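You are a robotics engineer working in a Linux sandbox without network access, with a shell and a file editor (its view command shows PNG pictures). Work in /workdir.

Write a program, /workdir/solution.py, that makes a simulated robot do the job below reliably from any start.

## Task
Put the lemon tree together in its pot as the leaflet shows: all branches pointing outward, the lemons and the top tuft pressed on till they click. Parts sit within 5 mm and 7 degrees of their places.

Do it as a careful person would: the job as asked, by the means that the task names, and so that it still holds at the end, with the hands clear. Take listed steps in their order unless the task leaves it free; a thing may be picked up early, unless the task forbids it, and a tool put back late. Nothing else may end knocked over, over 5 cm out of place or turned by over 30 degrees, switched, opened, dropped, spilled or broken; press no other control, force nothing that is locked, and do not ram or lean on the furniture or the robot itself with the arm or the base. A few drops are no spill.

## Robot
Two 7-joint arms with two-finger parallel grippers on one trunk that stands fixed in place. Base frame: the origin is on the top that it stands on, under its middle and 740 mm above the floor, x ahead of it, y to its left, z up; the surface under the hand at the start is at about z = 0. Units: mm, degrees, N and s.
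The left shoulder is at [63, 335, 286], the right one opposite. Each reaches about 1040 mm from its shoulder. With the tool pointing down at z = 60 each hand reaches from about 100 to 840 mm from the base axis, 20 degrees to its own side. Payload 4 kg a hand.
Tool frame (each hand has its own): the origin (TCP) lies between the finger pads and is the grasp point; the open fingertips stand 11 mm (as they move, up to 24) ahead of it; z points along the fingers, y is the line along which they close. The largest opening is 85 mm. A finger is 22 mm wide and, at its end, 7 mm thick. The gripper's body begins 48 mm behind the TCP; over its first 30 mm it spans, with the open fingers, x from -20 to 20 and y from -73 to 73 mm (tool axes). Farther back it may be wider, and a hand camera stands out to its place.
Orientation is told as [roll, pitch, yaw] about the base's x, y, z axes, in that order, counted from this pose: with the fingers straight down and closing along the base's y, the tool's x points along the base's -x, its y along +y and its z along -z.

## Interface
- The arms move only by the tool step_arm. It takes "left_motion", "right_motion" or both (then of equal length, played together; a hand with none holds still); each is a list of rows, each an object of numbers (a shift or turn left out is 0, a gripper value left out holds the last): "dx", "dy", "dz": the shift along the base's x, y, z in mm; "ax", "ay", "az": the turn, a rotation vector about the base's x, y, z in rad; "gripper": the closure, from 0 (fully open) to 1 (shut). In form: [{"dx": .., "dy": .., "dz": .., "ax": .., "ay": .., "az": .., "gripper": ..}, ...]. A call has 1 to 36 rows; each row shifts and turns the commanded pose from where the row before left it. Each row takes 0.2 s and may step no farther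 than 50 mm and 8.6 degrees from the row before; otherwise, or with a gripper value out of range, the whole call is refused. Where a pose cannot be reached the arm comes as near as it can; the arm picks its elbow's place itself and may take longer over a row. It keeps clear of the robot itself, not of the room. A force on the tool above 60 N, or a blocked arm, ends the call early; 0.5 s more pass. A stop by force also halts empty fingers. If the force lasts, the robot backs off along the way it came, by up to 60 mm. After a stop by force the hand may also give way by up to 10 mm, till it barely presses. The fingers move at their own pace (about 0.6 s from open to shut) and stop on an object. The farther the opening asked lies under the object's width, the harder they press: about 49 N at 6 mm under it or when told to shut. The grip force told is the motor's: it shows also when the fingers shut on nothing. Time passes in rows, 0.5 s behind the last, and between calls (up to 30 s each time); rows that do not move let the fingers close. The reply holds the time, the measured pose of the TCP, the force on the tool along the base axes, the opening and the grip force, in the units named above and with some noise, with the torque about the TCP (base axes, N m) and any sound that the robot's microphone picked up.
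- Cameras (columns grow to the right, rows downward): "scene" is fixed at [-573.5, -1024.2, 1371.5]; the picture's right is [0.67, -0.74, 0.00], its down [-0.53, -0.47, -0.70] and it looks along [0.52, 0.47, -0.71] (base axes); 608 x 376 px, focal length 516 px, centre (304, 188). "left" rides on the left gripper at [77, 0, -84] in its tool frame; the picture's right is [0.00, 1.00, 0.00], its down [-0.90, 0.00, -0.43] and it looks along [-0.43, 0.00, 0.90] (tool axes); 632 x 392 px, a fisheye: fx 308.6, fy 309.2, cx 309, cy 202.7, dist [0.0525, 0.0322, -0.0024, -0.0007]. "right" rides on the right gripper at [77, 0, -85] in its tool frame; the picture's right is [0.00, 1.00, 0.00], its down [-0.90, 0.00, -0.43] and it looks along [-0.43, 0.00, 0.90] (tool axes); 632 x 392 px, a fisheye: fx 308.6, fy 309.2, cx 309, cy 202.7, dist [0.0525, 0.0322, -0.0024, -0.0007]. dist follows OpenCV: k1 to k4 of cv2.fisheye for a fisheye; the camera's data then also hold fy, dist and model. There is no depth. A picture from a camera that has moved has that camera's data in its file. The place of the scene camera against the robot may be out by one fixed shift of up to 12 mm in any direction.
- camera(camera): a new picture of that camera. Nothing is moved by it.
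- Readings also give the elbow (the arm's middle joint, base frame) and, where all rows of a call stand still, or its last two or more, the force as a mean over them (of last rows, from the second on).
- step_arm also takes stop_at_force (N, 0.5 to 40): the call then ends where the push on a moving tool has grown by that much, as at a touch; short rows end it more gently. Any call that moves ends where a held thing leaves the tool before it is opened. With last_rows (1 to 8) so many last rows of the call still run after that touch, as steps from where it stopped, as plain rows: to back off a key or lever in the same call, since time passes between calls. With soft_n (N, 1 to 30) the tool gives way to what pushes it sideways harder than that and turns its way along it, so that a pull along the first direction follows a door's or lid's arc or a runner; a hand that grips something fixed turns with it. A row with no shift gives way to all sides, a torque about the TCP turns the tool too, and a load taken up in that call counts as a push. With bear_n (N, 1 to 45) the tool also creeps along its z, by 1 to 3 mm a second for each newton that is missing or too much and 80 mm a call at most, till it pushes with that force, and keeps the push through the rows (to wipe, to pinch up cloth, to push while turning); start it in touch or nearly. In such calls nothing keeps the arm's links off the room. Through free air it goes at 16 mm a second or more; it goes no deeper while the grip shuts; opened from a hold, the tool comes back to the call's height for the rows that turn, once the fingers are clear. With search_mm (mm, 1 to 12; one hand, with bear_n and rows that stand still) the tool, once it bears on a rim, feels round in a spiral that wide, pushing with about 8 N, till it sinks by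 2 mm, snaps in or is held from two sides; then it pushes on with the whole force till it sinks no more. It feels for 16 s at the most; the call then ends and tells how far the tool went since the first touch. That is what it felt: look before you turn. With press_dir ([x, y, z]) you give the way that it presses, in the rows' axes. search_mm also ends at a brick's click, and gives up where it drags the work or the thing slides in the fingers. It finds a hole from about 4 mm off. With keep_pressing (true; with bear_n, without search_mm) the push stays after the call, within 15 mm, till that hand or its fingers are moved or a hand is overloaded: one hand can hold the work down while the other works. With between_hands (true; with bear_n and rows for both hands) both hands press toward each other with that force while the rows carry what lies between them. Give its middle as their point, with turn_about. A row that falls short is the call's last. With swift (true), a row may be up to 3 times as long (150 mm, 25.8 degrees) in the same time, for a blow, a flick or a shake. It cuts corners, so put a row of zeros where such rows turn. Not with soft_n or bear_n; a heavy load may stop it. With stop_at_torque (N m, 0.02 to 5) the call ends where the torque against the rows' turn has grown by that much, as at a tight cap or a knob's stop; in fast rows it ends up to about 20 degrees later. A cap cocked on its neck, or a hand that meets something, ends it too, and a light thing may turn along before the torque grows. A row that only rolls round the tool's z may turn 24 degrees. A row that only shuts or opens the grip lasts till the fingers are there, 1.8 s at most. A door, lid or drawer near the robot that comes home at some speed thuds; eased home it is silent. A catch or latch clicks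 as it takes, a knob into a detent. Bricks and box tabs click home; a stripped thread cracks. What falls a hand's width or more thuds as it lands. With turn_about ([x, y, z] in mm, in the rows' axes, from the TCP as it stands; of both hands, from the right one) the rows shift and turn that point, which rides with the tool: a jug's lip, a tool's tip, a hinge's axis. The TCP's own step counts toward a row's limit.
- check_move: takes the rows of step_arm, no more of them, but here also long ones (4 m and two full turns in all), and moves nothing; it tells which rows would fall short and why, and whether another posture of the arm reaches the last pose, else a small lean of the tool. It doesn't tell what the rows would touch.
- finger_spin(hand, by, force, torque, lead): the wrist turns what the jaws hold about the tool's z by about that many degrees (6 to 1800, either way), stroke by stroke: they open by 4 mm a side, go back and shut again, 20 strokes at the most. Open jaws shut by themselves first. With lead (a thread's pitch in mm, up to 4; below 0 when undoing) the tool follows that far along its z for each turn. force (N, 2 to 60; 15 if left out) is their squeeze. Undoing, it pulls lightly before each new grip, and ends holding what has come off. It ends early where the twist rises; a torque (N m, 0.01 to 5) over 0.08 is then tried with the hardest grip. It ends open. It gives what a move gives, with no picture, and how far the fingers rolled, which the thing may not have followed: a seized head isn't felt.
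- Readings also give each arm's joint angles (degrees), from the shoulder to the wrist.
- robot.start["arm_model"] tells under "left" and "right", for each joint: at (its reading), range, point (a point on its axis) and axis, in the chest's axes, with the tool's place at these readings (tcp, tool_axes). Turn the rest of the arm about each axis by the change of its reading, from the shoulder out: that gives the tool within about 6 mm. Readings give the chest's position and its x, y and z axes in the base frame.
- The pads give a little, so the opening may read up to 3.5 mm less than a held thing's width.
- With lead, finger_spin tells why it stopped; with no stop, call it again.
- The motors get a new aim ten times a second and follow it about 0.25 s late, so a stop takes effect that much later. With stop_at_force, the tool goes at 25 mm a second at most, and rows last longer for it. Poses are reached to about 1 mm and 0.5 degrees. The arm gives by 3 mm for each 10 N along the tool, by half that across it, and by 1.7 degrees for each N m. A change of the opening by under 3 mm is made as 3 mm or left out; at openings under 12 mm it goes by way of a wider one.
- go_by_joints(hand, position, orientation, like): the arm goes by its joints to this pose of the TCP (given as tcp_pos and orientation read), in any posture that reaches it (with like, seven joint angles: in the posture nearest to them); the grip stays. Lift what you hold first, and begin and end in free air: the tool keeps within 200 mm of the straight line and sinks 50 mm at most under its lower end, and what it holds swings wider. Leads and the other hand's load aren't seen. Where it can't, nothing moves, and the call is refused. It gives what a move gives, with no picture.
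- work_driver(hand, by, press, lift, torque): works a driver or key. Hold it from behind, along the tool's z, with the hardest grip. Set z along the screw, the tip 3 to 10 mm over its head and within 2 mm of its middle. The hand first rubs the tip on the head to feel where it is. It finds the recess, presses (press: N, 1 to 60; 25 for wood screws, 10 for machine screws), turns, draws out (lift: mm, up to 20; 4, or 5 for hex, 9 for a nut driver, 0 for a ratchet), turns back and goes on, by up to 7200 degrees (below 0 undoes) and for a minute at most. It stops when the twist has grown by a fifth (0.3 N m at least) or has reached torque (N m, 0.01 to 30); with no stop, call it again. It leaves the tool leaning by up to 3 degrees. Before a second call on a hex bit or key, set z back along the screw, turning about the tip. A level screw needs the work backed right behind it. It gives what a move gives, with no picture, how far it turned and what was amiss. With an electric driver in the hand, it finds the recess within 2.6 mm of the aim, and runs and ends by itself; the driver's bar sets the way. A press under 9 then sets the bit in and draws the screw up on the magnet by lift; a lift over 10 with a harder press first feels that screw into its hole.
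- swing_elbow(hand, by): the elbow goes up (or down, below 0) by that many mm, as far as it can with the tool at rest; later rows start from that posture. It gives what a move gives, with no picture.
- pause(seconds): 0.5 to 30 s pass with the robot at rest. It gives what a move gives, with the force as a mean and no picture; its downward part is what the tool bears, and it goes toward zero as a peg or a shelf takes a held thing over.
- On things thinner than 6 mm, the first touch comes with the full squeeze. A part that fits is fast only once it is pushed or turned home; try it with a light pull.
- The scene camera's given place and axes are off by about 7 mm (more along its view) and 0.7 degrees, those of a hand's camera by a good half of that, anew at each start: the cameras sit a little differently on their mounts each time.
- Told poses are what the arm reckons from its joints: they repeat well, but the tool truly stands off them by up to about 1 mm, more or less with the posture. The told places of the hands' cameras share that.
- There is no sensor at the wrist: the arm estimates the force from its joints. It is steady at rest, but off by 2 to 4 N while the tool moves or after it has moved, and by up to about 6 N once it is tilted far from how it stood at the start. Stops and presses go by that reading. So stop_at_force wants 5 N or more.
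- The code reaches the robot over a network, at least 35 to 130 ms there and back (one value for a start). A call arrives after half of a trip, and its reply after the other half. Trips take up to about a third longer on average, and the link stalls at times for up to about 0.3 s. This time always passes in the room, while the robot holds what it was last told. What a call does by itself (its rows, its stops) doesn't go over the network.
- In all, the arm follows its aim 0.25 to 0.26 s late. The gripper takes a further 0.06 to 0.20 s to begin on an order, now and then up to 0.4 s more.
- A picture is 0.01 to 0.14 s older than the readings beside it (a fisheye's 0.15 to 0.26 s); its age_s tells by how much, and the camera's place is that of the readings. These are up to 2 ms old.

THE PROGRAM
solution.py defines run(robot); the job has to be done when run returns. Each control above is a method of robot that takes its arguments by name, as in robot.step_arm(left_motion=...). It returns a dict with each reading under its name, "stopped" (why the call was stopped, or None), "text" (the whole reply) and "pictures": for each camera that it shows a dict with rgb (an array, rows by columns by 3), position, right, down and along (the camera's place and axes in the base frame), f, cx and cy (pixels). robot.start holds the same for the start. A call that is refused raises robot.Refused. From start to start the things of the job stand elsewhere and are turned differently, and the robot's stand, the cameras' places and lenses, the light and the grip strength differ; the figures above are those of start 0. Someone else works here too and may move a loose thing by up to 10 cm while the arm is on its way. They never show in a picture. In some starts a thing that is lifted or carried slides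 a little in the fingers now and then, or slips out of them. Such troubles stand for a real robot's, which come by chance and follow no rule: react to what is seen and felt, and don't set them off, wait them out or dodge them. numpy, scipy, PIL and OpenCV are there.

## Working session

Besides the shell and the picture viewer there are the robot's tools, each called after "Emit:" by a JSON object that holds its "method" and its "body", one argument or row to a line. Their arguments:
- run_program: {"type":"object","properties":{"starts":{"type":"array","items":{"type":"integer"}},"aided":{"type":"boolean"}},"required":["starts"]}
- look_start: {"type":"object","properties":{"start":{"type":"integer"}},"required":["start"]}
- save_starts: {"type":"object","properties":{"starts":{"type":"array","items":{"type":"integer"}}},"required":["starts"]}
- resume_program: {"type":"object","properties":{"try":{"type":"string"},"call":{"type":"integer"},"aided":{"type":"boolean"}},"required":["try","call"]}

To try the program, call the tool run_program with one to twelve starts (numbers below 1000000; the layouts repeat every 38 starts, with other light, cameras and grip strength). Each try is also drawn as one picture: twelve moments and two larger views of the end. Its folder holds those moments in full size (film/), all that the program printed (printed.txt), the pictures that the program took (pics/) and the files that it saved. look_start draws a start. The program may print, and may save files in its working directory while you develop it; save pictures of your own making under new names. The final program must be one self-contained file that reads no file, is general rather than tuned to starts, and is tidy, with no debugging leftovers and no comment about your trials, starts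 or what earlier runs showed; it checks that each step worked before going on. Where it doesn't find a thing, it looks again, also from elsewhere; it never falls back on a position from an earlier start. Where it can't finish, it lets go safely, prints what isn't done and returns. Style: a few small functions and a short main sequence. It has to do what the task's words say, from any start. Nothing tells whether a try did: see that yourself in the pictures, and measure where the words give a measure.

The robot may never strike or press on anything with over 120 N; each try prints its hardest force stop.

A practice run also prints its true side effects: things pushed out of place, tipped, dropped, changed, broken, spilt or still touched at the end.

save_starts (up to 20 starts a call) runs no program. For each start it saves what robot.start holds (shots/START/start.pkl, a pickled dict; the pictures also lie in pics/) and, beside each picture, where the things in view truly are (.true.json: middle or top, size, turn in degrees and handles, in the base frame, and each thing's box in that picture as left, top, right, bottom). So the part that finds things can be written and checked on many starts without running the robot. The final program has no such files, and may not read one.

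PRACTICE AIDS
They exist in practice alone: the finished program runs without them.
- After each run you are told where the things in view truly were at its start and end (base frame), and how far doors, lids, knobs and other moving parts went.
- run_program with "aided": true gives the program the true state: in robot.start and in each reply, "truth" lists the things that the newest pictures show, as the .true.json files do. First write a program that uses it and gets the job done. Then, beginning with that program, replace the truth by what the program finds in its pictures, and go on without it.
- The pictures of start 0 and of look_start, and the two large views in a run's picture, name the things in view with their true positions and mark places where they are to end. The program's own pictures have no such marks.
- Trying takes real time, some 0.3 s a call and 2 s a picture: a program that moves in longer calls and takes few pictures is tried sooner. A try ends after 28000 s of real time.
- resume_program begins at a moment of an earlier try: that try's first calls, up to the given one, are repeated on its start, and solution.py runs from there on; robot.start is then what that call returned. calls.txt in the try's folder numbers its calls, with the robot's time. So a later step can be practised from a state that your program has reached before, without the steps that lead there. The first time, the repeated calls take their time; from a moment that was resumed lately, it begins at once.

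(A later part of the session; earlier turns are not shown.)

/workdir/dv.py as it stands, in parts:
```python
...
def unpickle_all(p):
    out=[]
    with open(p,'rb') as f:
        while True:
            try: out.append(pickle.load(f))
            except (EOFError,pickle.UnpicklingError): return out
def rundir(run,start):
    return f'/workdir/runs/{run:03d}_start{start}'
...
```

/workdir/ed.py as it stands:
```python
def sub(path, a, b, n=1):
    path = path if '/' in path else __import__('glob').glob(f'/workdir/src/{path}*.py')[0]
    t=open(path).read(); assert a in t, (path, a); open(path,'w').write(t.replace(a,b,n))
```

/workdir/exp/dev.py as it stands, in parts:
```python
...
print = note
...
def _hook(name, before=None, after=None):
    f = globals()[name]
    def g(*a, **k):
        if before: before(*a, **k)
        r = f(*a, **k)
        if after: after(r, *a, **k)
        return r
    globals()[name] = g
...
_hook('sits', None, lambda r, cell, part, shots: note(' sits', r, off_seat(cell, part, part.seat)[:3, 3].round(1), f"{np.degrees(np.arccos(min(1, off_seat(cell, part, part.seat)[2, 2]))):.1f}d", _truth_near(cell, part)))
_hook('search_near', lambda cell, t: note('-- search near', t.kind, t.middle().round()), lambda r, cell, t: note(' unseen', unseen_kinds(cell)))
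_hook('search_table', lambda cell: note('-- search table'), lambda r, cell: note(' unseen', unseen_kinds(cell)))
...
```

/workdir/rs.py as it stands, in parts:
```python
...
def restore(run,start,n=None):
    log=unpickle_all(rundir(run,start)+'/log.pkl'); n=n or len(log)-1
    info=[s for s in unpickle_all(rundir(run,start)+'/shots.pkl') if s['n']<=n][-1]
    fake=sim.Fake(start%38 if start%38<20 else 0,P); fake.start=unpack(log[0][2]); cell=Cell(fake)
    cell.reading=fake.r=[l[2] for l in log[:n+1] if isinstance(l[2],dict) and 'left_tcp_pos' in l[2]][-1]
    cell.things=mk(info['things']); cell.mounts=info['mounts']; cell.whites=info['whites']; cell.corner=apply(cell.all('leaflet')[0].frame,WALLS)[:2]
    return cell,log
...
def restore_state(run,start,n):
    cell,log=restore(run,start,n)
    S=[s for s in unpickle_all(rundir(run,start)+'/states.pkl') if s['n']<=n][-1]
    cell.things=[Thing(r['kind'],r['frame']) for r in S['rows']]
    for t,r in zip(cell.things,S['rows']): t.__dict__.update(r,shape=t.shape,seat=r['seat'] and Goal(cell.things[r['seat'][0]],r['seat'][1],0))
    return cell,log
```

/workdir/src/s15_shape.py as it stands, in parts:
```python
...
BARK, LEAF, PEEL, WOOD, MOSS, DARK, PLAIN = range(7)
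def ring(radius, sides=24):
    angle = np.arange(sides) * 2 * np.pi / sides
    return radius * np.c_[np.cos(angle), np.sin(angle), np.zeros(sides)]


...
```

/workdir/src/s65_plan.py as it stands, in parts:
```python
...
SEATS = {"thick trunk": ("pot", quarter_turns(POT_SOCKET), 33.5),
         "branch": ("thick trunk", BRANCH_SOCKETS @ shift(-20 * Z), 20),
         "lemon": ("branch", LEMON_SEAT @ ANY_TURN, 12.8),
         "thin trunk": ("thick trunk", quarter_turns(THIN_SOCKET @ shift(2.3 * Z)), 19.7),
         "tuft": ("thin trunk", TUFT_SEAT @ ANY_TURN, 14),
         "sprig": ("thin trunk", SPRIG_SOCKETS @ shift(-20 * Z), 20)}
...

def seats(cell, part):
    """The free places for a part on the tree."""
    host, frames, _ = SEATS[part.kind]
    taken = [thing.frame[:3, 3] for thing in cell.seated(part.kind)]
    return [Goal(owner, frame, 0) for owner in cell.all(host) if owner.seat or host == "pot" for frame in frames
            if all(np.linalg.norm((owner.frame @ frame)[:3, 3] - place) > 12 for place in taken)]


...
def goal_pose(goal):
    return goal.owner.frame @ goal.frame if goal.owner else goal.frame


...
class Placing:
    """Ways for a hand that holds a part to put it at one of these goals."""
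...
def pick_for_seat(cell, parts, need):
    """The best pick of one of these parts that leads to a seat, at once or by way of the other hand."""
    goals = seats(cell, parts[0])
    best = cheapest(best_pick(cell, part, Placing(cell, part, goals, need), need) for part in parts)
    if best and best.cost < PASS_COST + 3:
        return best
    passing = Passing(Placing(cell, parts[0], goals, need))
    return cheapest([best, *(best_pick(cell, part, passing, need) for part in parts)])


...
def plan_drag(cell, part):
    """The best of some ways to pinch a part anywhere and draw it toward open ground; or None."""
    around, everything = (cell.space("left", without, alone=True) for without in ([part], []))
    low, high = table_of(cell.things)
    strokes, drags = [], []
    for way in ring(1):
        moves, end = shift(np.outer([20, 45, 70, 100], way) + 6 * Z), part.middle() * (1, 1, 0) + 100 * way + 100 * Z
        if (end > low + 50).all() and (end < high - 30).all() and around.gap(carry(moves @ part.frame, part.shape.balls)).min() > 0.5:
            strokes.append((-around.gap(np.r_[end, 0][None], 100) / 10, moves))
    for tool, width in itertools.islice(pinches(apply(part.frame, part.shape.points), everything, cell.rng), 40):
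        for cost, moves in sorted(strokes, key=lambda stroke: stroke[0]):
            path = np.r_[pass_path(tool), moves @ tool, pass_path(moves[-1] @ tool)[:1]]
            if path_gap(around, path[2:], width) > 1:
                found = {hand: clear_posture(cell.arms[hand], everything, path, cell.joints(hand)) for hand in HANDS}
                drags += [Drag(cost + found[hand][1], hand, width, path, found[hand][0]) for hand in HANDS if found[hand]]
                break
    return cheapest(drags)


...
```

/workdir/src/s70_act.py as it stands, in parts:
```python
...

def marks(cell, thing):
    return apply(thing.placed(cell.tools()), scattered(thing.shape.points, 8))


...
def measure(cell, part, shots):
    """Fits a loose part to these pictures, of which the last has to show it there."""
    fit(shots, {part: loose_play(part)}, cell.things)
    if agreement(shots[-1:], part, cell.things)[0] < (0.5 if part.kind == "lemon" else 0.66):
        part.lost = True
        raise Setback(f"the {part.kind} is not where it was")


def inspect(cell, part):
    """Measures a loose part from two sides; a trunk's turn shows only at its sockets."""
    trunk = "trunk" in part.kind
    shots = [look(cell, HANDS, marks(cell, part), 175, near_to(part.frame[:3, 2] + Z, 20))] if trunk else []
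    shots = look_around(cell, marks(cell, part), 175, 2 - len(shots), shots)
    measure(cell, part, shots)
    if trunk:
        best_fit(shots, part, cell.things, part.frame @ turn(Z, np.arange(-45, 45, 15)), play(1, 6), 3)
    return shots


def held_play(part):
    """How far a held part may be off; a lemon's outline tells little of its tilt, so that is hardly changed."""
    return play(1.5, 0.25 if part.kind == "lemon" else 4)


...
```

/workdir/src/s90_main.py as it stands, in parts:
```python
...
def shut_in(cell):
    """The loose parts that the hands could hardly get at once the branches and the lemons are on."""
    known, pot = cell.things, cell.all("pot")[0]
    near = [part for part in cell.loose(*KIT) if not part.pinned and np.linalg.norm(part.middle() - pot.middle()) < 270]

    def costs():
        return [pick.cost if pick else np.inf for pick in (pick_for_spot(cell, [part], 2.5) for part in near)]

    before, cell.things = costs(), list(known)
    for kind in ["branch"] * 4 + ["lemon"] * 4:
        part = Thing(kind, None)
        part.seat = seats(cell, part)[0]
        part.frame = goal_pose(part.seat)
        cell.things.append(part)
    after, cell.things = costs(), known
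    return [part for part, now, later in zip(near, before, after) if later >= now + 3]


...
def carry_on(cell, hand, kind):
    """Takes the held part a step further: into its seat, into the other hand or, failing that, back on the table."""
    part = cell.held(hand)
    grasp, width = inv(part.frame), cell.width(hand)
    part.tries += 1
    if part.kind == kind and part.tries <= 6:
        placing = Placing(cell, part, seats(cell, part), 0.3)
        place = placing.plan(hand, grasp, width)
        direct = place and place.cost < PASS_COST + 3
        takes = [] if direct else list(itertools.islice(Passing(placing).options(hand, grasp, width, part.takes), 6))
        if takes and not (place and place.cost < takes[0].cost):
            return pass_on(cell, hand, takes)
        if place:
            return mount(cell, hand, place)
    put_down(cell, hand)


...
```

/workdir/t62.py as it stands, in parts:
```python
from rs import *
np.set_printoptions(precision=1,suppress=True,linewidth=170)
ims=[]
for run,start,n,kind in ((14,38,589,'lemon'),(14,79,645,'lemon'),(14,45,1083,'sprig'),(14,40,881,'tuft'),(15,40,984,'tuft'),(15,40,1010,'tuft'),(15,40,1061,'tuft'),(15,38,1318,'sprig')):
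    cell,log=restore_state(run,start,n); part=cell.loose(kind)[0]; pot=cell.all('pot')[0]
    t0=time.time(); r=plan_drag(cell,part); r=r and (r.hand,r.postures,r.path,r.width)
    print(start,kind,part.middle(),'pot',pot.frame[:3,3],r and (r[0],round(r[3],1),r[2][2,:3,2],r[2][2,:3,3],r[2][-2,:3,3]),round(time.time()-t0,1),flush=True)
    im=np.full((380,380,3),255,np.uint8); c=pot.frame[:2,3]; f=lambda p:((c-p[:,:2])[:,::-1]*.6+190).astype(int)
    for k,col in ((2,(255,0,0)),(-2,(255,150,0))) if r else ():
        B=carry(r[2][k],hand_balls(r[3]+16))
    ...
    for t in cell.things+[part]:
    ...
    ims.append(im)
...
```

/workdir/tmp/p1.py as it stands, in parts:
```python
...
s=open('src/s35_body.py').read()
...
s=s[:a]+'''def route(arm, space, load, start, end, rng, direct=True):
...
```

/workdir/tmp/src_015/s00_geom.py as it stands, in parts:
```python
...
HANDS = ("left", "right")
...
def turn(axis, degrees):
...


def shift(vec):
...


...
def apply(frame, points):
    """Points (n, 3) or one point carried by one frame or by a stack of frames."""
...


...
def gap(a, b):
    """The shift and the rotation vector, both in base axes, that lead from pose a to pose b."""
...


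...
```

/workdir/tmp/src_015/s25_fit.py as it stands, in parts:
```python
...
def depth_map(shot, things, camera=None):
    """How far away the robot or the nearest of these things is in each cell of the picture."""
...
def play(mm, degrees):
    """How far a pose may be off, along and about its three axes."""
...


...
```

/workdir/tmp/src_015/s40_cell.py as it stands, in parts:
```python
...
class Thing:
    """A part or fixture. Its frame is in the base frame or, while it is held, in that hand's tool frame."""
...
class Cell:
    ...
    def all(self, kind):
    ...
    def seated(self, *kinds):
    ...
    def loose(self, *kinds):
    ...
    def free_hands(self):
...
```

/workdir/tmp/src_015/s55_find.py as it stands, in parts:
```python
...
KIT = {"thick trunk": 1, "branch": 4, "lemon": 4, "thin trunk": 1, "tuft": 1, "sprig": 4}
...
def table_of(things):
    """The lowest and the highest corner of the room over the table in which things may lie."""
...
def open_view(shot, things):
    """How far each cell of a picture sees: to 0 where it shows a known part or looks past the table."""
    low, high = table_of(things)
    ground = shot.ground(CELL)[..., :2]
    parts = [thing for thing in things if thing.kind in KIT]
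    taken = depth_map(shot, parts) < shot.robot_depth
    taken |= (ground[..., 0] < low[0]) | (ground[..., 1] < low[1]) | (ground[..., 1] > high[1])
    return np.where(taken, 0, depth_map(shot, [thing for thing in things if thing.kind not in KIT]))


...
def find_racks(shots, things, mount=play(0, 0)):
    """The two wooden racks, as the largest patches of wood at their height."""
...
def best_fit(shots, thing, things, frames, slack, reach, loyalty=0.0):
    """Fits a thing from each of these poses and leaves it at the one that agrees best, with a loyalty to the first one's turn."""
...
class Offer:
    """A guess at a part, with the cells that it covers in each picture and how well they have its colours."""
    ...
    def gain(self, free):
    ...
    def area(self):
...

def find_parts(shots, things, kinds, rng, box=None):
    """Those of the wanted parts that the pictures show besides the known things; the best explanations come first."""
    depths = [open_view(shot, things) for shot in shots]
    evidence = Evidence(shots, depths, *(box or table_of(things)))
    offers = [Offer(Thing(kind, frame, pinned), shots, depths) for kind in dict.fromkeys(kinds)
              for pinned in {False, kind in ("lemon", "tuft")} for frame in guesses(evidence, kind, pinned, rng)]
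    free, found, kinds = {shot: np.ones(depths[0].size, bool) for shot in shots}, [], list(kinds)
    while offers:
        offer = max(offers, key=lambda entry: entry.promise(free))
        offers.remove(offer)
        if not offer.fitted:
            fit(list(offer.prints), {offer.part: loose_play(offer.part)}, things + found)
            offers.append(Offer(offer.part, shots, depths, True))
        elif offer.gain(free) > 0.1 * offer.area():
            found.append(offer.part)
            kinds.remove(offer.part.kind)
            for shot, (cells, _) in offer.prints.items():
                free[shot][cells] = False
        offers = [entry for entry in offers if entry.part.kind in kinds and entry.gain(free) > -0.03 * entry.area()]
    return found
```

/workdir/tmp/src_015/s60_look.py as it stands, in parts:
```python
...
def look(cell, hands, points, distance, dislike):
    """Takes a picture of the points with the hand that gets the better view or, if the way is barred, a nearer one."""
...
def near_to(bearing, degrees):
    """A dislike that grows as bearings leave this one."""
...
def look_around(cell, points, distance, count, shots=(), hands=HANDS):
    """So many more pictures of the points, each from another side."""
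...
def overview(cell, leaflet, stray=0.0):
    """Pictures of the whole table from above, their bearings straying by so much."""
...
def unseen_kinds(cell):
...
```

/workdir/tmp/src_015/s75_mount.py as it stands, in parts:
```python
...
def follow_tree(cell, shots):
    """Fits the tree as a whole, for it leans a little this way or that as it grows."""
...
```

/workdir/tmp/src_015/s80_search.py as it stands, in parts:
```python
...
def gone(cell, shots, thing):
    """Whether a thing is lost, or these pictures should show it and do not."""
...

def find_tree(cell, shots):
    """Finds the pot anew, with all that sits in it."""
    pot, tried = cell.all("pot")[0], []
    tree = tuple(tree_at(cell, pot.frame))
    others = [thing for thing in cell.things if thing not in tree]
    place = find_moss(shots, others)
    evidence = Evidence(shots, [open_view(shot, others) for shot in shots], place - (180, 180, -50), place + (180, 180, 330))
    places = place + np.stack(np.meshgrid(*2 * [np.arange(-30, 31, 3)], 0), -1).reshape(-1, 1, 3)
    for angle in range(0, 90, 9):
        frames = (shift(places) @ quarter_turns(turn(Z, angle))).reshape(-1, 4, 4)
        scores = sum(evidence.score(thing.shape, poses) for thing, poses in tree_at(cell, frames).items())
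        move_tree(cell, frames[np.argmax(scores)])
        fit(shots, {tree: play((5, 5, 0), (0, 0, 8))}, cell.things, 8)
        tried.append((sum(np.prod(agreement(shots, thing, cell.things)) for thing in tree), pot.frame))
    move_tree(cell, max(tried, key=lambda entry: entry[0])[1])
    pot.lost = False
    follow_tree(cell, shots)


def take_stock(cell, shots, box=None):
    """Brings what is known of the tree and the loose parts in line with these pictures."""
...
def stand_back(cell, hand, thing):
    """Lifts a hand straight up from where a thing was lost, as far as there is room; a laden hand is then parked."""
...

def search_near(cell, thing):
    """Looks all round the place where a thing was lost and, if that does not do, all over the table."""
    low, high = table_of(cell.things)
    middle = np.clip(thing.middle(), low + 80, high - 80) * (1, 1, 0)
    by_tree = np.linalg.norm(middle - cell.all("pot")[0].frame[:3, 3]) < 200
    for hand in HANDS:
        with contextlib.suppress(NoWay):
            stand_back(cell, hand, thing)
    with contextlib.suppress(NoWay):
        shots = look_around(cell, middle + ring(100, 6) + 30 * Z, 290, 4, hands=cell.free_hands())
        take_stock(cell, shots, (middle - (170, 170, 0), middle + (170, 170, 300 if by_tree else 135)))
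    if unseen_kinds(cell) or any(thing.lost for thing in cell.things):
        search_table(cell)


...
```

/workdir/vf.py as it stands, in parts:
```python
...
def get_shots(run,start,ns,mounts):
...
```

```bash
cd /workdir && export OMP_NUM_THREADS=1 OPENBLAS_NUM_THREADS=1; cat > p.py <<'E'
from ed import sub
sub('s65','''    for way in ring(1):
        moves, end = shift(np.outer([20, 45, 70, 100], way) + 6 * Z),''','''    for way, rise in itertools.product(ring(1), (6, 36)):
        moves, end = shift(np.outer([20, 45, 70, 100], way) + rise * Z),''')
sub('s65','strokes.append((-around.gap(np.r_[end, 0][None], 100) / 10, moves))','strokes.append((rise / 20 - around.gap(np.r_[end, 0][None], 100) / 10, moves))')
t=open('src/s70_act.py').read()
a=t.index('def inspect'); b=t.index('def held_play')
t=t[:a]+'''def inspect(cell, part):
    """Measures a loose part from several sides; a trunk's turn shows only at its sockets, and a lemon's ends differ little."""
    trunk, rolled = "trunk" in part.kind, part.kind == "lemon" and not part.pinned
    shots = [look(cell, HANDS, marks(cell, part), 175, near_to(part.frame[:3, 2] + Z, 20))] if trunk else []
    shots = look_around(cell, marks(cell, part), 175, 4 if rolled else 2 - len(shots), shots)
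    for _ in range(2 if rolled else 0):
        best_fit(shots, part, cell.things, part.frame @ LEMON_ROLLS, play(5, 20), 8)
    measure(cell, part, shots)
    if trunk:
        best_fit(shots, part, cell.things, part.frame @ turn(Z, np.arange(-45, 45, 15)), play(1, 6), 3)
    return shots


'''+t[b:]
t=t.replace('''def marks(cell''','''LEMON_ROLLS = shift(28.5 * Z) @ np.r_[turn(X, [0, 90, 180, 270]), turn(Y, [90, 270])] @ shift(-28.5 * Z)


def marks(cell''',1)
open('src/s70_act.py','w').write(t)
sub('s55','''    parts = [thing for thing in things if thing.kind in KIT]
    taken = depth_map(shot, parts) < shot.robot_depth
''','''    parts, lemons = (depth_map(shot, [thing for thing in things if thing.kind in kinds]) for kinds in (KIT, ["lemon"]))
    taken = np.where(shot.cell_maps[PEEL] > 0.6, lemons, parts) < shot.robot_depth
''')
t=open('src/s80_search.py').read()
a=t.index('def search_near')
t=t[:a]+'''def search_round(cell, place):
    """Looks all round a place on the table and, if the tree is near, on that too."""
    low, high = table_of(cell.things)
    middle = np.clip(place, low + 80, high - 80) * (1, 1, 0)
    top = 200 if cell.seated(*KIT) and np.linalg.norm(middle - cell.all("pot")[0].frame[:3, 3]) < 200 else 30
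    points = middle + np.r_[ring(100, 6) + 30 * Z, ring(80, 3) + top * Z]
    with contextlib.suppress(NoWay):
        shots = look_around(cell, points, 290, 4, hands=cell.free_hands())
        take_stock(cell, shots, (middle - (170, 170, 0), middle + (170, 170, top + 105)))


def search_table(cell):
    """Looks all over the table again, from other sides than before, and for what is still missing on the tree."""
    shots = overview(cell, cell.all("leaflet")[0], 0.35)
    if any(gone(cell, shots, rack) for rack in cell.all("rack")):
        cell.things = [thing for thing in cell.things if thing.kind != "rack"]
        cell.things += find_racks(shots, cell.things)
    take_stock(cell, shots)
    if unseen_kinds(cell):
        search_round(cell, cell.all("pot")[0].middle())


def search_for(cell, thing):
    """Looks for a lost thing where it was and, if that does not do, everywhere."""
    for hand in HANDS:
        with contextlib.suppress(NoWay):
            stand_back(cell, hand, thing)
    search_round(cell, thing.middle())
    if unseen_kinds(cell) or any(thing.lost for thing in cell.things):
        search_table(cell)
'''
open('src/s80_search.py','w').write(t)
sub('s90','search_near(','search_for(')
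sub('exp/dev.py',"_hook('search_near'","_hook('search_for'")
E
PYTHONPATH=. python3 p.py; python3 t62.py | cut -c1-220; cat > t68.py <<'E'
from rs import *
from s80_search import *
np.set_printoptions(precision=1,suppress=True,linewidth=170)
# re-run the searches of earlier runs offline
for start,a,b,kind in ((54,389,409,'lemon'),(54,610,624,'lemon'),(38,773,791,'lemon'),(40,294,312,'branch'),(81,807,830,'tuft'),(45,750,767,'thin trunk')):
    cell,log=restore(15,start,b); info=[s for s in unpickle_all(rundir(15,start)+'/shots.pkl') if a<s['n']<=b]
    shots=get_shots(15,start,[s['n'] for s in info],cell.mounts)
    lostp=[l for l in open(rundir(15,start)+'/notes.txt') if l.startswith(f'[{a} ') and 'search near' in l][0]; c=np.array(lostp.split('[')[-1].split(']')[0].split(),float)
    lost=min(cell.loose(kind),key=lambda t:np.linalg.norm(t.middle()-c)); cell.things.remove(lost); m=c*(1,1,0)
    F=find_parts(shots,cell.things,[kind],cell.rng,(m-(170,170,0),m+(170,170,305)))
    name={'lemon':'imitation lemon','branch':'long branch','tuft':'leaf tuft'}.get(kind,kind)
    T={tuple(t['centre']):t['tilt'] for s in info[-1:] for t in s['truth'] if t['name']==name}
    print(start,b,kind,c,[(p.middle(),round(np.degrees(np.arccos(p.frame[2,2])))) for p in F],T)
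E
python3 t68.py
```

```text
38 lemon [431.8 -74.7  22.7] pot [ 400.3 -151.6    0. ] ('left', np.float64(50.1), array([-0.3, -0.4, -0.9]), array([435.5, -70.4,  39.2]), array([506.2,   0.3,  45.2])) 5.1
79 lemon [409.7 109.7  23. ] pot [415.6   8.3  -0. ] ('left', np.float64(55.8), array([-0.1, -0.6, -0.8]), array([412.1, 118.6,  43. ]), array([508.7, 144.4,  49. ])) 3.9
45 sprig [425.7 215.6  31.4] pot [351.4 223.3   0.5] ('right', np.float64(12.2), array([-0.4,  0.6, -0.7]), array([418.1, 153.2,  40.1]), array([488.8,  82.5,  46.1])) 9.5
40 tuft [751.3 101.5  12.3] pot [590.1  77.1  -0.8] None 6.4
40 tuft [547.  -34.9  25.1] pot [520.4  91.7  -0.5] ('right', np.float64(22.2), array([-0.1,  0.6, -0.8]), array([571.7, -65.1,  29.2]), array([ 621.7, -151.7,   35.2])) 4.0
40 tuft [585.    3.6  12.2] pot [520.4  91.7  -0.5] ('right', np.float64(25.1), array([ 0.4,  0.7, -0.6]), array([607.3, -11.3,  37.4]), array([678. , -82. ,  43.4])) 9.3
40 tuft [606.3  50.8  13.5] pot [520.4  91.7  -0.5] None 9.4
38 sprig [466.1  -5.   18.8] pot [ 399.6 -150.6    0. ] ('left', np.float64(54.9), array([-0.5, -0.3, -0.8]), array([494.8, -11. ,  33.2]), array([398.2, -36.8,  39.2])) 4.1
54 409 lemon [415. -50. 259.] [(array([420.6, -50.3, 200.4]), 27)] {(209.0, 138.0, 61.0): 0, (295.0, 141.0, 61.0): 0, (381.0, 144.0, 61.0): 0, (419.0, -49.0, 205.0): 3}
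54 624 lemon [420. -49. 202.] [(array([411.1, -49.9, 193.8]), 63)] {(242.0, -20.0, 205.0): 2, (343.0, 52.0, 205.0): 2, (315.0, -122.0, 205.0): 2, (417.0, -49.0, 206.0): 2}
38 791 lemon [ 437. -228.  192.] [(array([ 314.2, -181.6,  205.5]), 8)] {(368.0, -68.0, 203.0): 3, (677.0, -82.0, 22.0): 86, (318.0, -182.0, 206.0): 2, (482.0, -115.0, 204.0): 3}
40 312 branch [552.  23. 226.] [] {(652.0, -164.0, 20.0): 136, (453.0, 57.0, 158.0): 3, (403.0, 562.0, 37.0): 2, (488.0, 574.0, 37.0): 2}
81 830 tuft [ 357. -105.  351.] [] {(650.0, -379.0, 9.0): 85}
45 767 thin trunk [328. 195. 205.] [(array([352. , 231. , 196.2]), 60)] {(353.0, 224.0, 198.0): 0}
```

```bash
cd /workdir && export OMP_NUM_THREADS=1 OPENBLAS_NUM_THREADS=1; cat > p.py <<'E'
from ed import sub
import re
sub('s55','''def find_parts(shots, things, kinds, rng, box=None):''','''def crosses(part, things):
    """Whether a part would lie in the same place as one of the known parts."""
    known = [apply(thing.frame, thing.shape.points) for thing in things if thing.kind in KIT and not thing.hand]
    return bool(known) and (cKDTree(np.concatenate(known)).query(apply(part.frame, part.shape.points))[0] < 4).mean() > 0.3


def find_parts(shots, things, kinds, rng, box=None, hints=()):''')
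sub('s55','''    free, found, kinds = {shot''','''    offers += [Offer(hint, shots, depths) for hint in hints]
    free, found, kinds = {shot''')
sub('s55','elif offer.gain(free) > 0.1 * offer.area():','elif offer.gain(free) > 0.1 * offer.area() and not crosses(offer.part, things):')
sub('s65','''def seats(cell, part):
    """The free places for a part on the tree."""
    host, frames, _ = SEATS[part.kind]
    taken = [thing.frame[:3, 3] for thing in cell.seated(part.kind)]''','''def seats(cell, kind):
    """The free places for a part on the tree."""
    host, frames, _ = SEATS[kind]
    taken = [thing.frame[:3, 3] for thing in cell.seated(kind)]''')
sub('s65','seats(cell, parts[0])','seats(cell, parts[0].kind)')
sub('s90','part.seat = seats(cell, part)[0]','part.seat = seats(cell, kind)[0]')
sub('s90','Placing(cell, part, seats(cell, part), 0.3)','Placing(cell, part, seats(cell, kind), 0.3)')
sub('s80','''        find_tree(cell, shots)
    if unseen_kinds(cell):
        cell.things += find_parts(shots, cell.things, unseen_kinds(cell), cell.rng, box)
''','''        find_tree(cell, shots)
    follow_tree(cell, shots)
    if unseen_kinds(cell):
        fallen_in = [Thing(kind, goal_pose(goal)) for kind in dict.fromkeys(unseen_kinds(cell)) for goal in seats(cell, kind)]
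        cell.things += find_parts(shots, cell.things, unseen_kinds(cell), cell.rng, box, fallen_in)
''')
sub('s80','''    pot.lost = False
    follow_tree(cell, shots)
''','''    pot.lost = False
''')
E
PYTHONPATH=. python3 p.py; grep -n "seats(" src/*.py exp/dev.py t11.py; cat > t68.py <<'E'
from rs import *
from s80_search import *
np.set_printoptions(precision=1,suppress=True,linewidth=170)
# re-run the searches of earlier runs offline
for start,a,b,kind in ((54,389,409,'lemon'),(54,610,624,'lemon'),(38,773,791,'lemon'),(40,294,312,'branch'),(81,807,830,'tuft'),(45,750,767,'thin trunk'),(45,721,740,'thin trunk'),(79,1941,1962,'sprig'),(38,1175,1197,'sprig')):
    cell,log=restore_state(15,start,b-1); info=[s for s in unpickle_all(rundir(15,start)+'/shots.pkl') if a<s['n']<=b][:4]
    for t,r in zip(cell.things,info[-1]['things']):
        if t.kind==r[0]: t.frame=r[1]; t.hand=r[2]
    shots=get_shots(15,start,[s['n'] for s in info],cell.mounts)
    lostp=[l for l in open(rundir(15,start)+'/notes.txt') if l.startswith(f'[{a} ') and 'search near' in l][0]; c=np.array(lostp.split('[')[-1].split(']')[0].split(),float)
    lost=min(cell.loose(kind),key=lambda t:np.linalg.norm(t.middle()-c)); lost.lost=True; m=c*(1,1,0); old=set(cell.things); t0=time.time()
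    take_stock(cell,shots,(m-(170,170,0),m+(170,170,305))); F=[t for t in cell.things if t not in old]
    name={'lemon':'imitation lemon','branch':'long branch','tuft':'leaf tuft','sprig':'blossom sprig'}.get(kind,kind)
    T={tuple(t['centre']):t['tilt'] for s in info[-1:] for t in s['truth'] if t['name']==name}
    print(start,b,kind,c,[(p.kind,p.middle(),round(np.degrees(np.arccos(p.frame[2,2])))) for p in F],unseen_kinds(cell),T,round(time.time()-t0),flush=True)
E
python3 t68.py
```

```text
src/s65_plan.py:60:def seats(cell, kind):
src/s65_plan.py:254:    goals = seats(cell, parts[0].kind)
src/s80_search.py:51:        fallen_in = [Thing(kind, goal_pose(goal)) for kind in dict.fromkeys(unseen_kinds(cell)) for goal in seats(cell, kind)]
src/s90_main.py:20:        part.seat = seats(cell, kind)[0]
src/s90_main.py:50:        placing = Placing(cell, part, seats(cell, kind), 0.3)
t11.py:13:                part=cell.loose(kind)[0]; out.append(f'{kind[:4]} NONE{part.middle().round()}'); part.frame,part.seat=goal_pose(seats(cell,part)[0]),True; continue
t11.py:14:            part,hand,grasp,width=b.part,b.hand,b.grasp,b.width; pl=Placing(cell,part,seats(cell,part),.3); s=f'{kind[:4]}{s} {b.cost:.0f} {hand[0]}{width:.0f}/{tilt(part.frame@grasp)}'; many=False
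t11.py:25:            g=p.goal if p else seats(cell,part)[0]; s+=f' /{tilt(goal_pose(g)@grasp)} {time.process_time()-t1:.0f}s'
54 409 lemon [415. -50. 259.] [('lemon', array([419.1, -50.1, 202.5]), 4)] [] {(209.0, 138.0, 61.0): 0, (295.0, 141.0, 61.0): 0, (381.0, 144.0, 61.0): 0, (419.0, -49.0, 205.0): 3} 12
54 624 lemon [420. -49. 202.] [('lemon', array([244. , -17.5, 149.8]), 71)] [] {(242.0, -20.0, 205.0): 2, (343.0, 52.0, 205.0): 2, (315.0, -122.0, 205.0): 2, (417.0, -49.0, 206.0): 2} 14
38 791 lemon [ 437. -228.  192.] [('thin trunk', array([ 598. , -310. ,   22.1]), 77)] ['lemon'] {(368.0, -68.0, 203.0): 3, (677.0, -82.0, 22.0): 86, (318.0, -182.0, 206.0): 2, (482.0, -115.0, 204.0): 3} 16
40 312 branch [552.  23. 226.] [] ['branch', 'sprig', 'sprig'] {(652.0, -164.0, 20.0): 136, (453.0, 57.0, 158.0): 3, (403.0, 562.0, 37.0): 2, (488.0, 574.0, 37.0): 2} 3
81 830 tuft [ 357. -105.  351.] [] ['tuft'] {(650.0, -379.0, 9.0): 85} 2
45 767 thin trunk [328. 195. 205.] [('thin trunk', array([351.7, 223.5, 201.7]), 1)] [] {(353.0, 224.0, 198.0): 0} 3
45 740 thin trunk [384. 172. 285.] [('thin trunk', array([352.3, 223.6, 202.1]), 0)] [] {(353.0, 224.0, 198.0): 0} 3
79 1962 sprig [499.  18. 299.] [('sprig', array([680.9,  78.4,  17.5]), 142)] [] {(430.0, -61.0, 236.0): 3, (674.0, 73.0, 27.0): 143, (404.0, 55.0, 234.0): 3, (358.0, -15.0, 233.0): 4} 21
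38 1197 sprig [431. -78. 296.] [('sprig', array([466.1,  -5. ,  18.8]), 142)] [] {(458.0, -7.0, 27.0): 143, (178.0, -361.0, 25.0): 14, (314.0, -543.0, 20.0): 20, (374.0, -211.0, 232.0): 4} 18
```

```bash
cd /workdir && ls && wc -l src/*.py && cat build.py
```

```text
build.py
dv.py
e1.py
e2.py
e3.py
ed.py
exp
g1.py
g2.py
g3.py
g4.py
g5.py
g6.py
g7.py
g8.py
g9.py
geo.py
mont.py
mount0.pkl
nt.sh
p.py
pics
rs.py
runs
shots
showlog.py
sim.py
solution.py
src
start0
t1.py
t10.py
t11.py
t12.py
t13.py
t14.py
t15.py
t16.py
t2.py
t20.py
t21.py
t22.py
t23.py
t24.py
t25.py
t3.py
t30.py
t31.py
t32.py
t33.py
t34.py
t35.py
t36.py
t37.py
t38.py
t39.py
t4.py
t40.py
t41.py
t42.py
t43.py
t44.py
t45.py
t46.py
t47.py
t48.py
t49.py
t5.py
t50.py
t51.py
t52.py
t53.py
t54.py
t55.py
t56.py
t57.py
t58.py
t59.py
t6.py
t60.py
t61.py
t62.py
t63.py
t64.py
t65.py
t66.py
t67.py
t68.py
t7.py
t8.py
t9.py
tmp
v
vf.py
    90 src/s00_geom.py
    74 src/s10_kin.py
   136 src/s15_shape.py
    65 src/s20_view.py
   150 src/s25_fit.py
    90 src/s30_parts.py
   202 src/s35_body.py
   189 src/s40_cell.py
    42 src/s45_colour.py
   216 src/s55_find.py
   144 src/s60_look.py
   316 src/s65_plan.py
   190 src/s70_act.py
   143 src/s75_mount.py
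    94 src/s80_search.py
   133 src/s90_main.py
  2274 total
"""build.py [extra files...]: concatenates src/s*.py (+ extras) to solution.py"""
import sys,glob,re
files=sorted(glob.glob('/workdir/src/s*.py'))+sys.argv[1:]
out=[]
for f in files:
    t=open(f).read()
    t=re.sub(r'^from s\d\d_\w+ import \*\n','',t,flags=re.M)
    out.append(t.strip('\n')+'\n')
open('/workdir/solution.py','w').write('\n\n'.join(out))
```

```bash
cd /workdir && cat src/s80_search.py src/s90_main.py
```

```text
from s75_mount import *


# ---------------------------------------------------------------- finding what is lost

def gone(cell, shots, thing):
    """Whether a thing is lost, or these pictures should show it and do not."""
    share, length = agreement(shots, thing, cell.things)
    return thing.lost or (share < 0.35 and length > 200)


def tree_at(cell, frames):
    """The frames of the pot and of all that sits in it, for these poses of the pot."""
    tree = {cell.all("pot")[0]: frames}
    for part in (part for kind in KIT for part in cell.seated(kind)):
        tree[part] = tree[part.seat.owner] @ part.seat.frame
    return tree


def move_tree(cell, frame):
    for thing, placed in tree_at(cell, frame).items():
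        thing.frame = placed


def find_tree(cell, shots):
    """Finds the pot anew, with all that sits in it."""
    pot, tried = cell.all("pot")[0], []
    tree = tuple(tree_at(cell, pot.frame))
    others = [thing for thing in cell.things if thing not in tree]
    place = find_moss(shots, others)
    evidence = Evidence(shots, [open_view(shot, others) for shot in shots], place - (180, 180, -50), place + (180, 180, 330))
    places = place + np.stack(np.meshgrid(*2 * [np.arange(-30, 31, 3)], 0), -1).reshape(-1, 1, 3)
    for angle in range(0, 90, 9):
        frames = (shift(places) @ quarter_turns(turn(Z, angle))).reshape(-1, 4, 4)
        scores = sum(evidence.score(thing.shape, poses) for thing, poses in tree_at(cell, frames).items())
        move_tree(cell, frames[np.argmax(scores)])
        fit(shots, {tree: play((5, 5, 0), (0, 0, 8))}, cell.things, 8)
        tried.append((sum(np.prod(agreement(shots, thing, cell.things)) for thing in tree), pot.frame))
    move_tree(cell, max(tried, key=lambda entry: entry[0])[1])
    pot.lost = False


def take_stock(cell, shots, box=None):
    """Brings what is known of the tree and the loose parts in line with these pictures."""
    for part in [part for part in cell.loose(*KIT) if gone(cell, shots, part)]:
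        cell.things.remove(part)
    if any(gone(cell, shots, thing) for thing in cell.all("pot") + cell.seated("thick trunk", "branch")):
        find_tree(cell, shots)
    follow_tree(cell, shots)
    if unseen_kinds(cell):
        fallen_in = [Thing(kind, goal_pose(goal)) for kind in dict.fromkeys(unseen_kinds(cell)) for goal in seats(cell, kind)]
        cell.things += find_parts(shots, cell.things, unseen_kinds(cell), cell.rng, box, fallen_in)


def stand_back(cell, hand, thing):
    """Lifts a hand straight up from where a thing was lost, as far as there is room; a laden hand is then parked."""
    path = shift(np.outer(np.arange(10, 101, 10), Z)) @ cell.tool(hand)
    clear = np.minimum.accumulate(cell.space(hand, [thing]).gap(carry(path, cell.load(hand)))) > 3
    if clear[0] and np.linalg.norm(path[0, :3, 3] - thing.middle()) < 350:
        cell.glide(hand, path[clear][-1], 10, stop_at_force=15)
    if cell.held(hand):
        cell.park(hand)


def search_round(cell, place):
    """Looks all round a place on the table and, if the tree is near, on that too."""
    low, high = table_of(cell.things)
    middle = np.clip(place, low + 80, high - 80) * (1, 1, 0)
    top = 200 if cell.seated(*KIT) and np.linalg.norm(middle - cell.all("pot")[0].frame[:3, 3]) < 200 else 30
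    points = middle + np.r_[ring(100, 6) + 30 * Z, ring(80, 3) + top * Z]
    with contextlib.suppress(NoWay):
        shots = look_around(cell, points, 290, 4, hands=cell.free_hands())
        take_stock(cell, shots, (middle - (170, 170, 0), middle + (170, 170, top + 105)))


def search_table(cell):
    """Looks all over the table again, from other sides than before, and for what is still missing on the tree."""
    shots = overview(cell, cell.all("leaflet")[0], 0.35)
    if any(gone(cell, shots, rack) for rack in cell.all("rack")):
        cell.things = [thing for thing in cell.things if thing.kind != "rack"]
        cell.things += find_racks(shots, cell.things)
    take_stock(cell, shots)
    if unseen_kinds(cell):
        search_round(cell, cell.all("pot")[0].middle())


def search_for(cell, thing):
    """Looks for a lost thing where it was and, if that does not do, everywhere."""
    for hand in HANDS:
        with contextlib.suppress(NoWay):
            stand_back(cell, hand, thing)
    search_round(cell, thing.middle())
    if unseen_kinds(cell) or any(thing.lost for thing in cell.things):
        search_table(cell)
from s80_search import *


# ---------------------------------------------------------------- the job

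PATIENCE = 30


def shut_in(cell):
    """The loose parts that the hands could hardly get at once the branches and the lemons are on."""
    known, pot = cell.things, cell.all("pot")[0]
    near = [part for part in cell.loose(*KIT) if not part.pinned and np.linalg.norm(part.middle() - pot.middle()) < 270]

    def costs():
        return [pick.cost if pick else np.inf for pick in (pick_for_spot(cell, [part], 2.5) for part in near)]

    before, cell.things = costs(), list(known)
    for kind in ["branch"] * 4 + ["lemon"] * 4:
        part = Thing(kind, None)
        part.seat = seats(cell, kind)[0]
        part.frame = goal_pose(part.seat)
        cell.things.append(part)
    after, cell.things = costs(), known
    return [part for part, now, later in zip(near, before, after) if later >= now + 3]


def fetch(cell, kind):
    """Picks up a part of this kind or, where that has to come first, one that is to be moved aside."""
    parts = cell.loose(kind)
    neighbours = [thing for thing in cell.loose(*KIT) if thing.kind != kind and not thing.pinned
                  and any(np.linalg.norm(thing.middle() - part.middle()) < 130 for part in parts)]
    stuck = shut_in(cell) if kind == "branch" and not cell.seated(kind) else []
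    for planner, candidates in ((pick_for_spot, stuck), (pick_for_seat, parts), (pick_for_spot, parts), (pick_for_spot, neighbours)):
        for need in (2.5, 0.3) if candidates else ():
            pick = planner(cell, candidates, need)
            if pick:
                shots = inspect(cell, pick.part)
                pick = planner(cell, [pick.part], need) or planner(cell, [pick.part], 0.3)
            if pick:
                return pick_up(cell, pick, shots)
    drag_out(cell, parts[cell.rng.integers(len(parts))])


def carry_on(cell, hand, kind):
    """Takes the held part a step further: into its seat, into the other hand or, failing that, back on the table."""
    part = cell.held(hand)
    grasp, width = inv(part.frame), cell.width(hand)
    part.tries += 1
    if part.kind == kind and part.tries <= 6:
        placing = Placing(cell, part, seats(cell, kind), 0.3)
        place = placing.plan(hand, grasp, width)
        direct = place and place.cost < PASS_COST + 3
        takes = [] if direct else list(itertools.islice(Passing(placing).options(hand, grasp, width, part.takes), 6))
        if takes and not (place and place.cost < takes[0].cost):
            return pass_on(cell, hand, takes)
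        if place:
            return mount(cell, hand, place)
    put_down(cell, hand)


def add_part(cell, kind):
    """Works, through any setbacks, till one more part of this kind is on the tree."""
    before, setbacks = len(cell.seated(kind)), 0
    for _ in range(PATIENCE):
        lost, holding = [thing for thing in cell.things if thing.lost], list(filter(cell.held, HANDS))
        try:
            if lost:
                search_for(cell, lost[0])
            elif holding:
                carry_on(cell, holding[0], kind)
            elif setbacks >= 3 or not cell.loose(kind):
                setbacks = 0
                search_table(cell)
            else:
                fetch(cell, kind)
        except Setback as setback:
            print(f"Trying again, as {setback}.")
            setbacks += 1
        if len(cell.seated(kind)) > before:
            return
    raise Setback(f"a {kind} could not be put on")


def check_tree(cell):
    """Looks at the finished tree from three sides, and puts back a sprig that has come out."""
    points = np.array([part.middle() for part in cell.seated(*KIT)])
    shots = look_around(cell, points, 300, 3)
    follow_tree(cell, shots)
    for part in cell.seated(*KIT):
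        fit(shots, {part: play(2, 2)}, cell.things, 4)
        if gone(cell, shots, part):
            part.seat, part.lost = None, True
    if all(part.kind == "sprig" for part in cell.things if part.lost):
        for _ in range(KIT["sprig"] - len(cell.seated("sprig"))):
            add_part(cell, "sprig")


def begin(cell):
    for _ in range(3):
        try:
            return get_to_know(cell)
        except Setback as setback:
            print(f"Looking again, as {setback}.")
    raise Setback("the pot and the racks were not found")


def finish(cell):
    """Lays down what a hand still holds, takes both hands clear and tells what is not done."""
    for hand in 3 * list(HANDS):
        with contextlib.suppress(Setback):
            if cell.held(hand):
                put_down(cell, hand)
    for hand in HANDS:
        with contextlib.suppress(Setback):
            cell.park(hand)
    undone = [f"{count - len(cell.seated(kind))} {kind} not on" for kind, count in KIT.items() if len(cell.seated(kind)) < count]
    undone += [f"a {part.kind} did not click" for part in cell.seated(*PRESS_STEPS) if not part.clicked]
    print("Not done: " + ", ".join(undone) + "." if undone else "The tree is put together.")


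def run(robot):
    cell = Cell(robot)
    try:
        begin(cell)
        if unseen_kinds(cell):
            search_table(cell)
        for kind, count in KIT.items():
            for _ in range(count):
                add_part(cell, kind)
        check_tree(cell)
    except Setback as setback:
        print(f"Stopping, as {setback}.")
    finish(cell)
```

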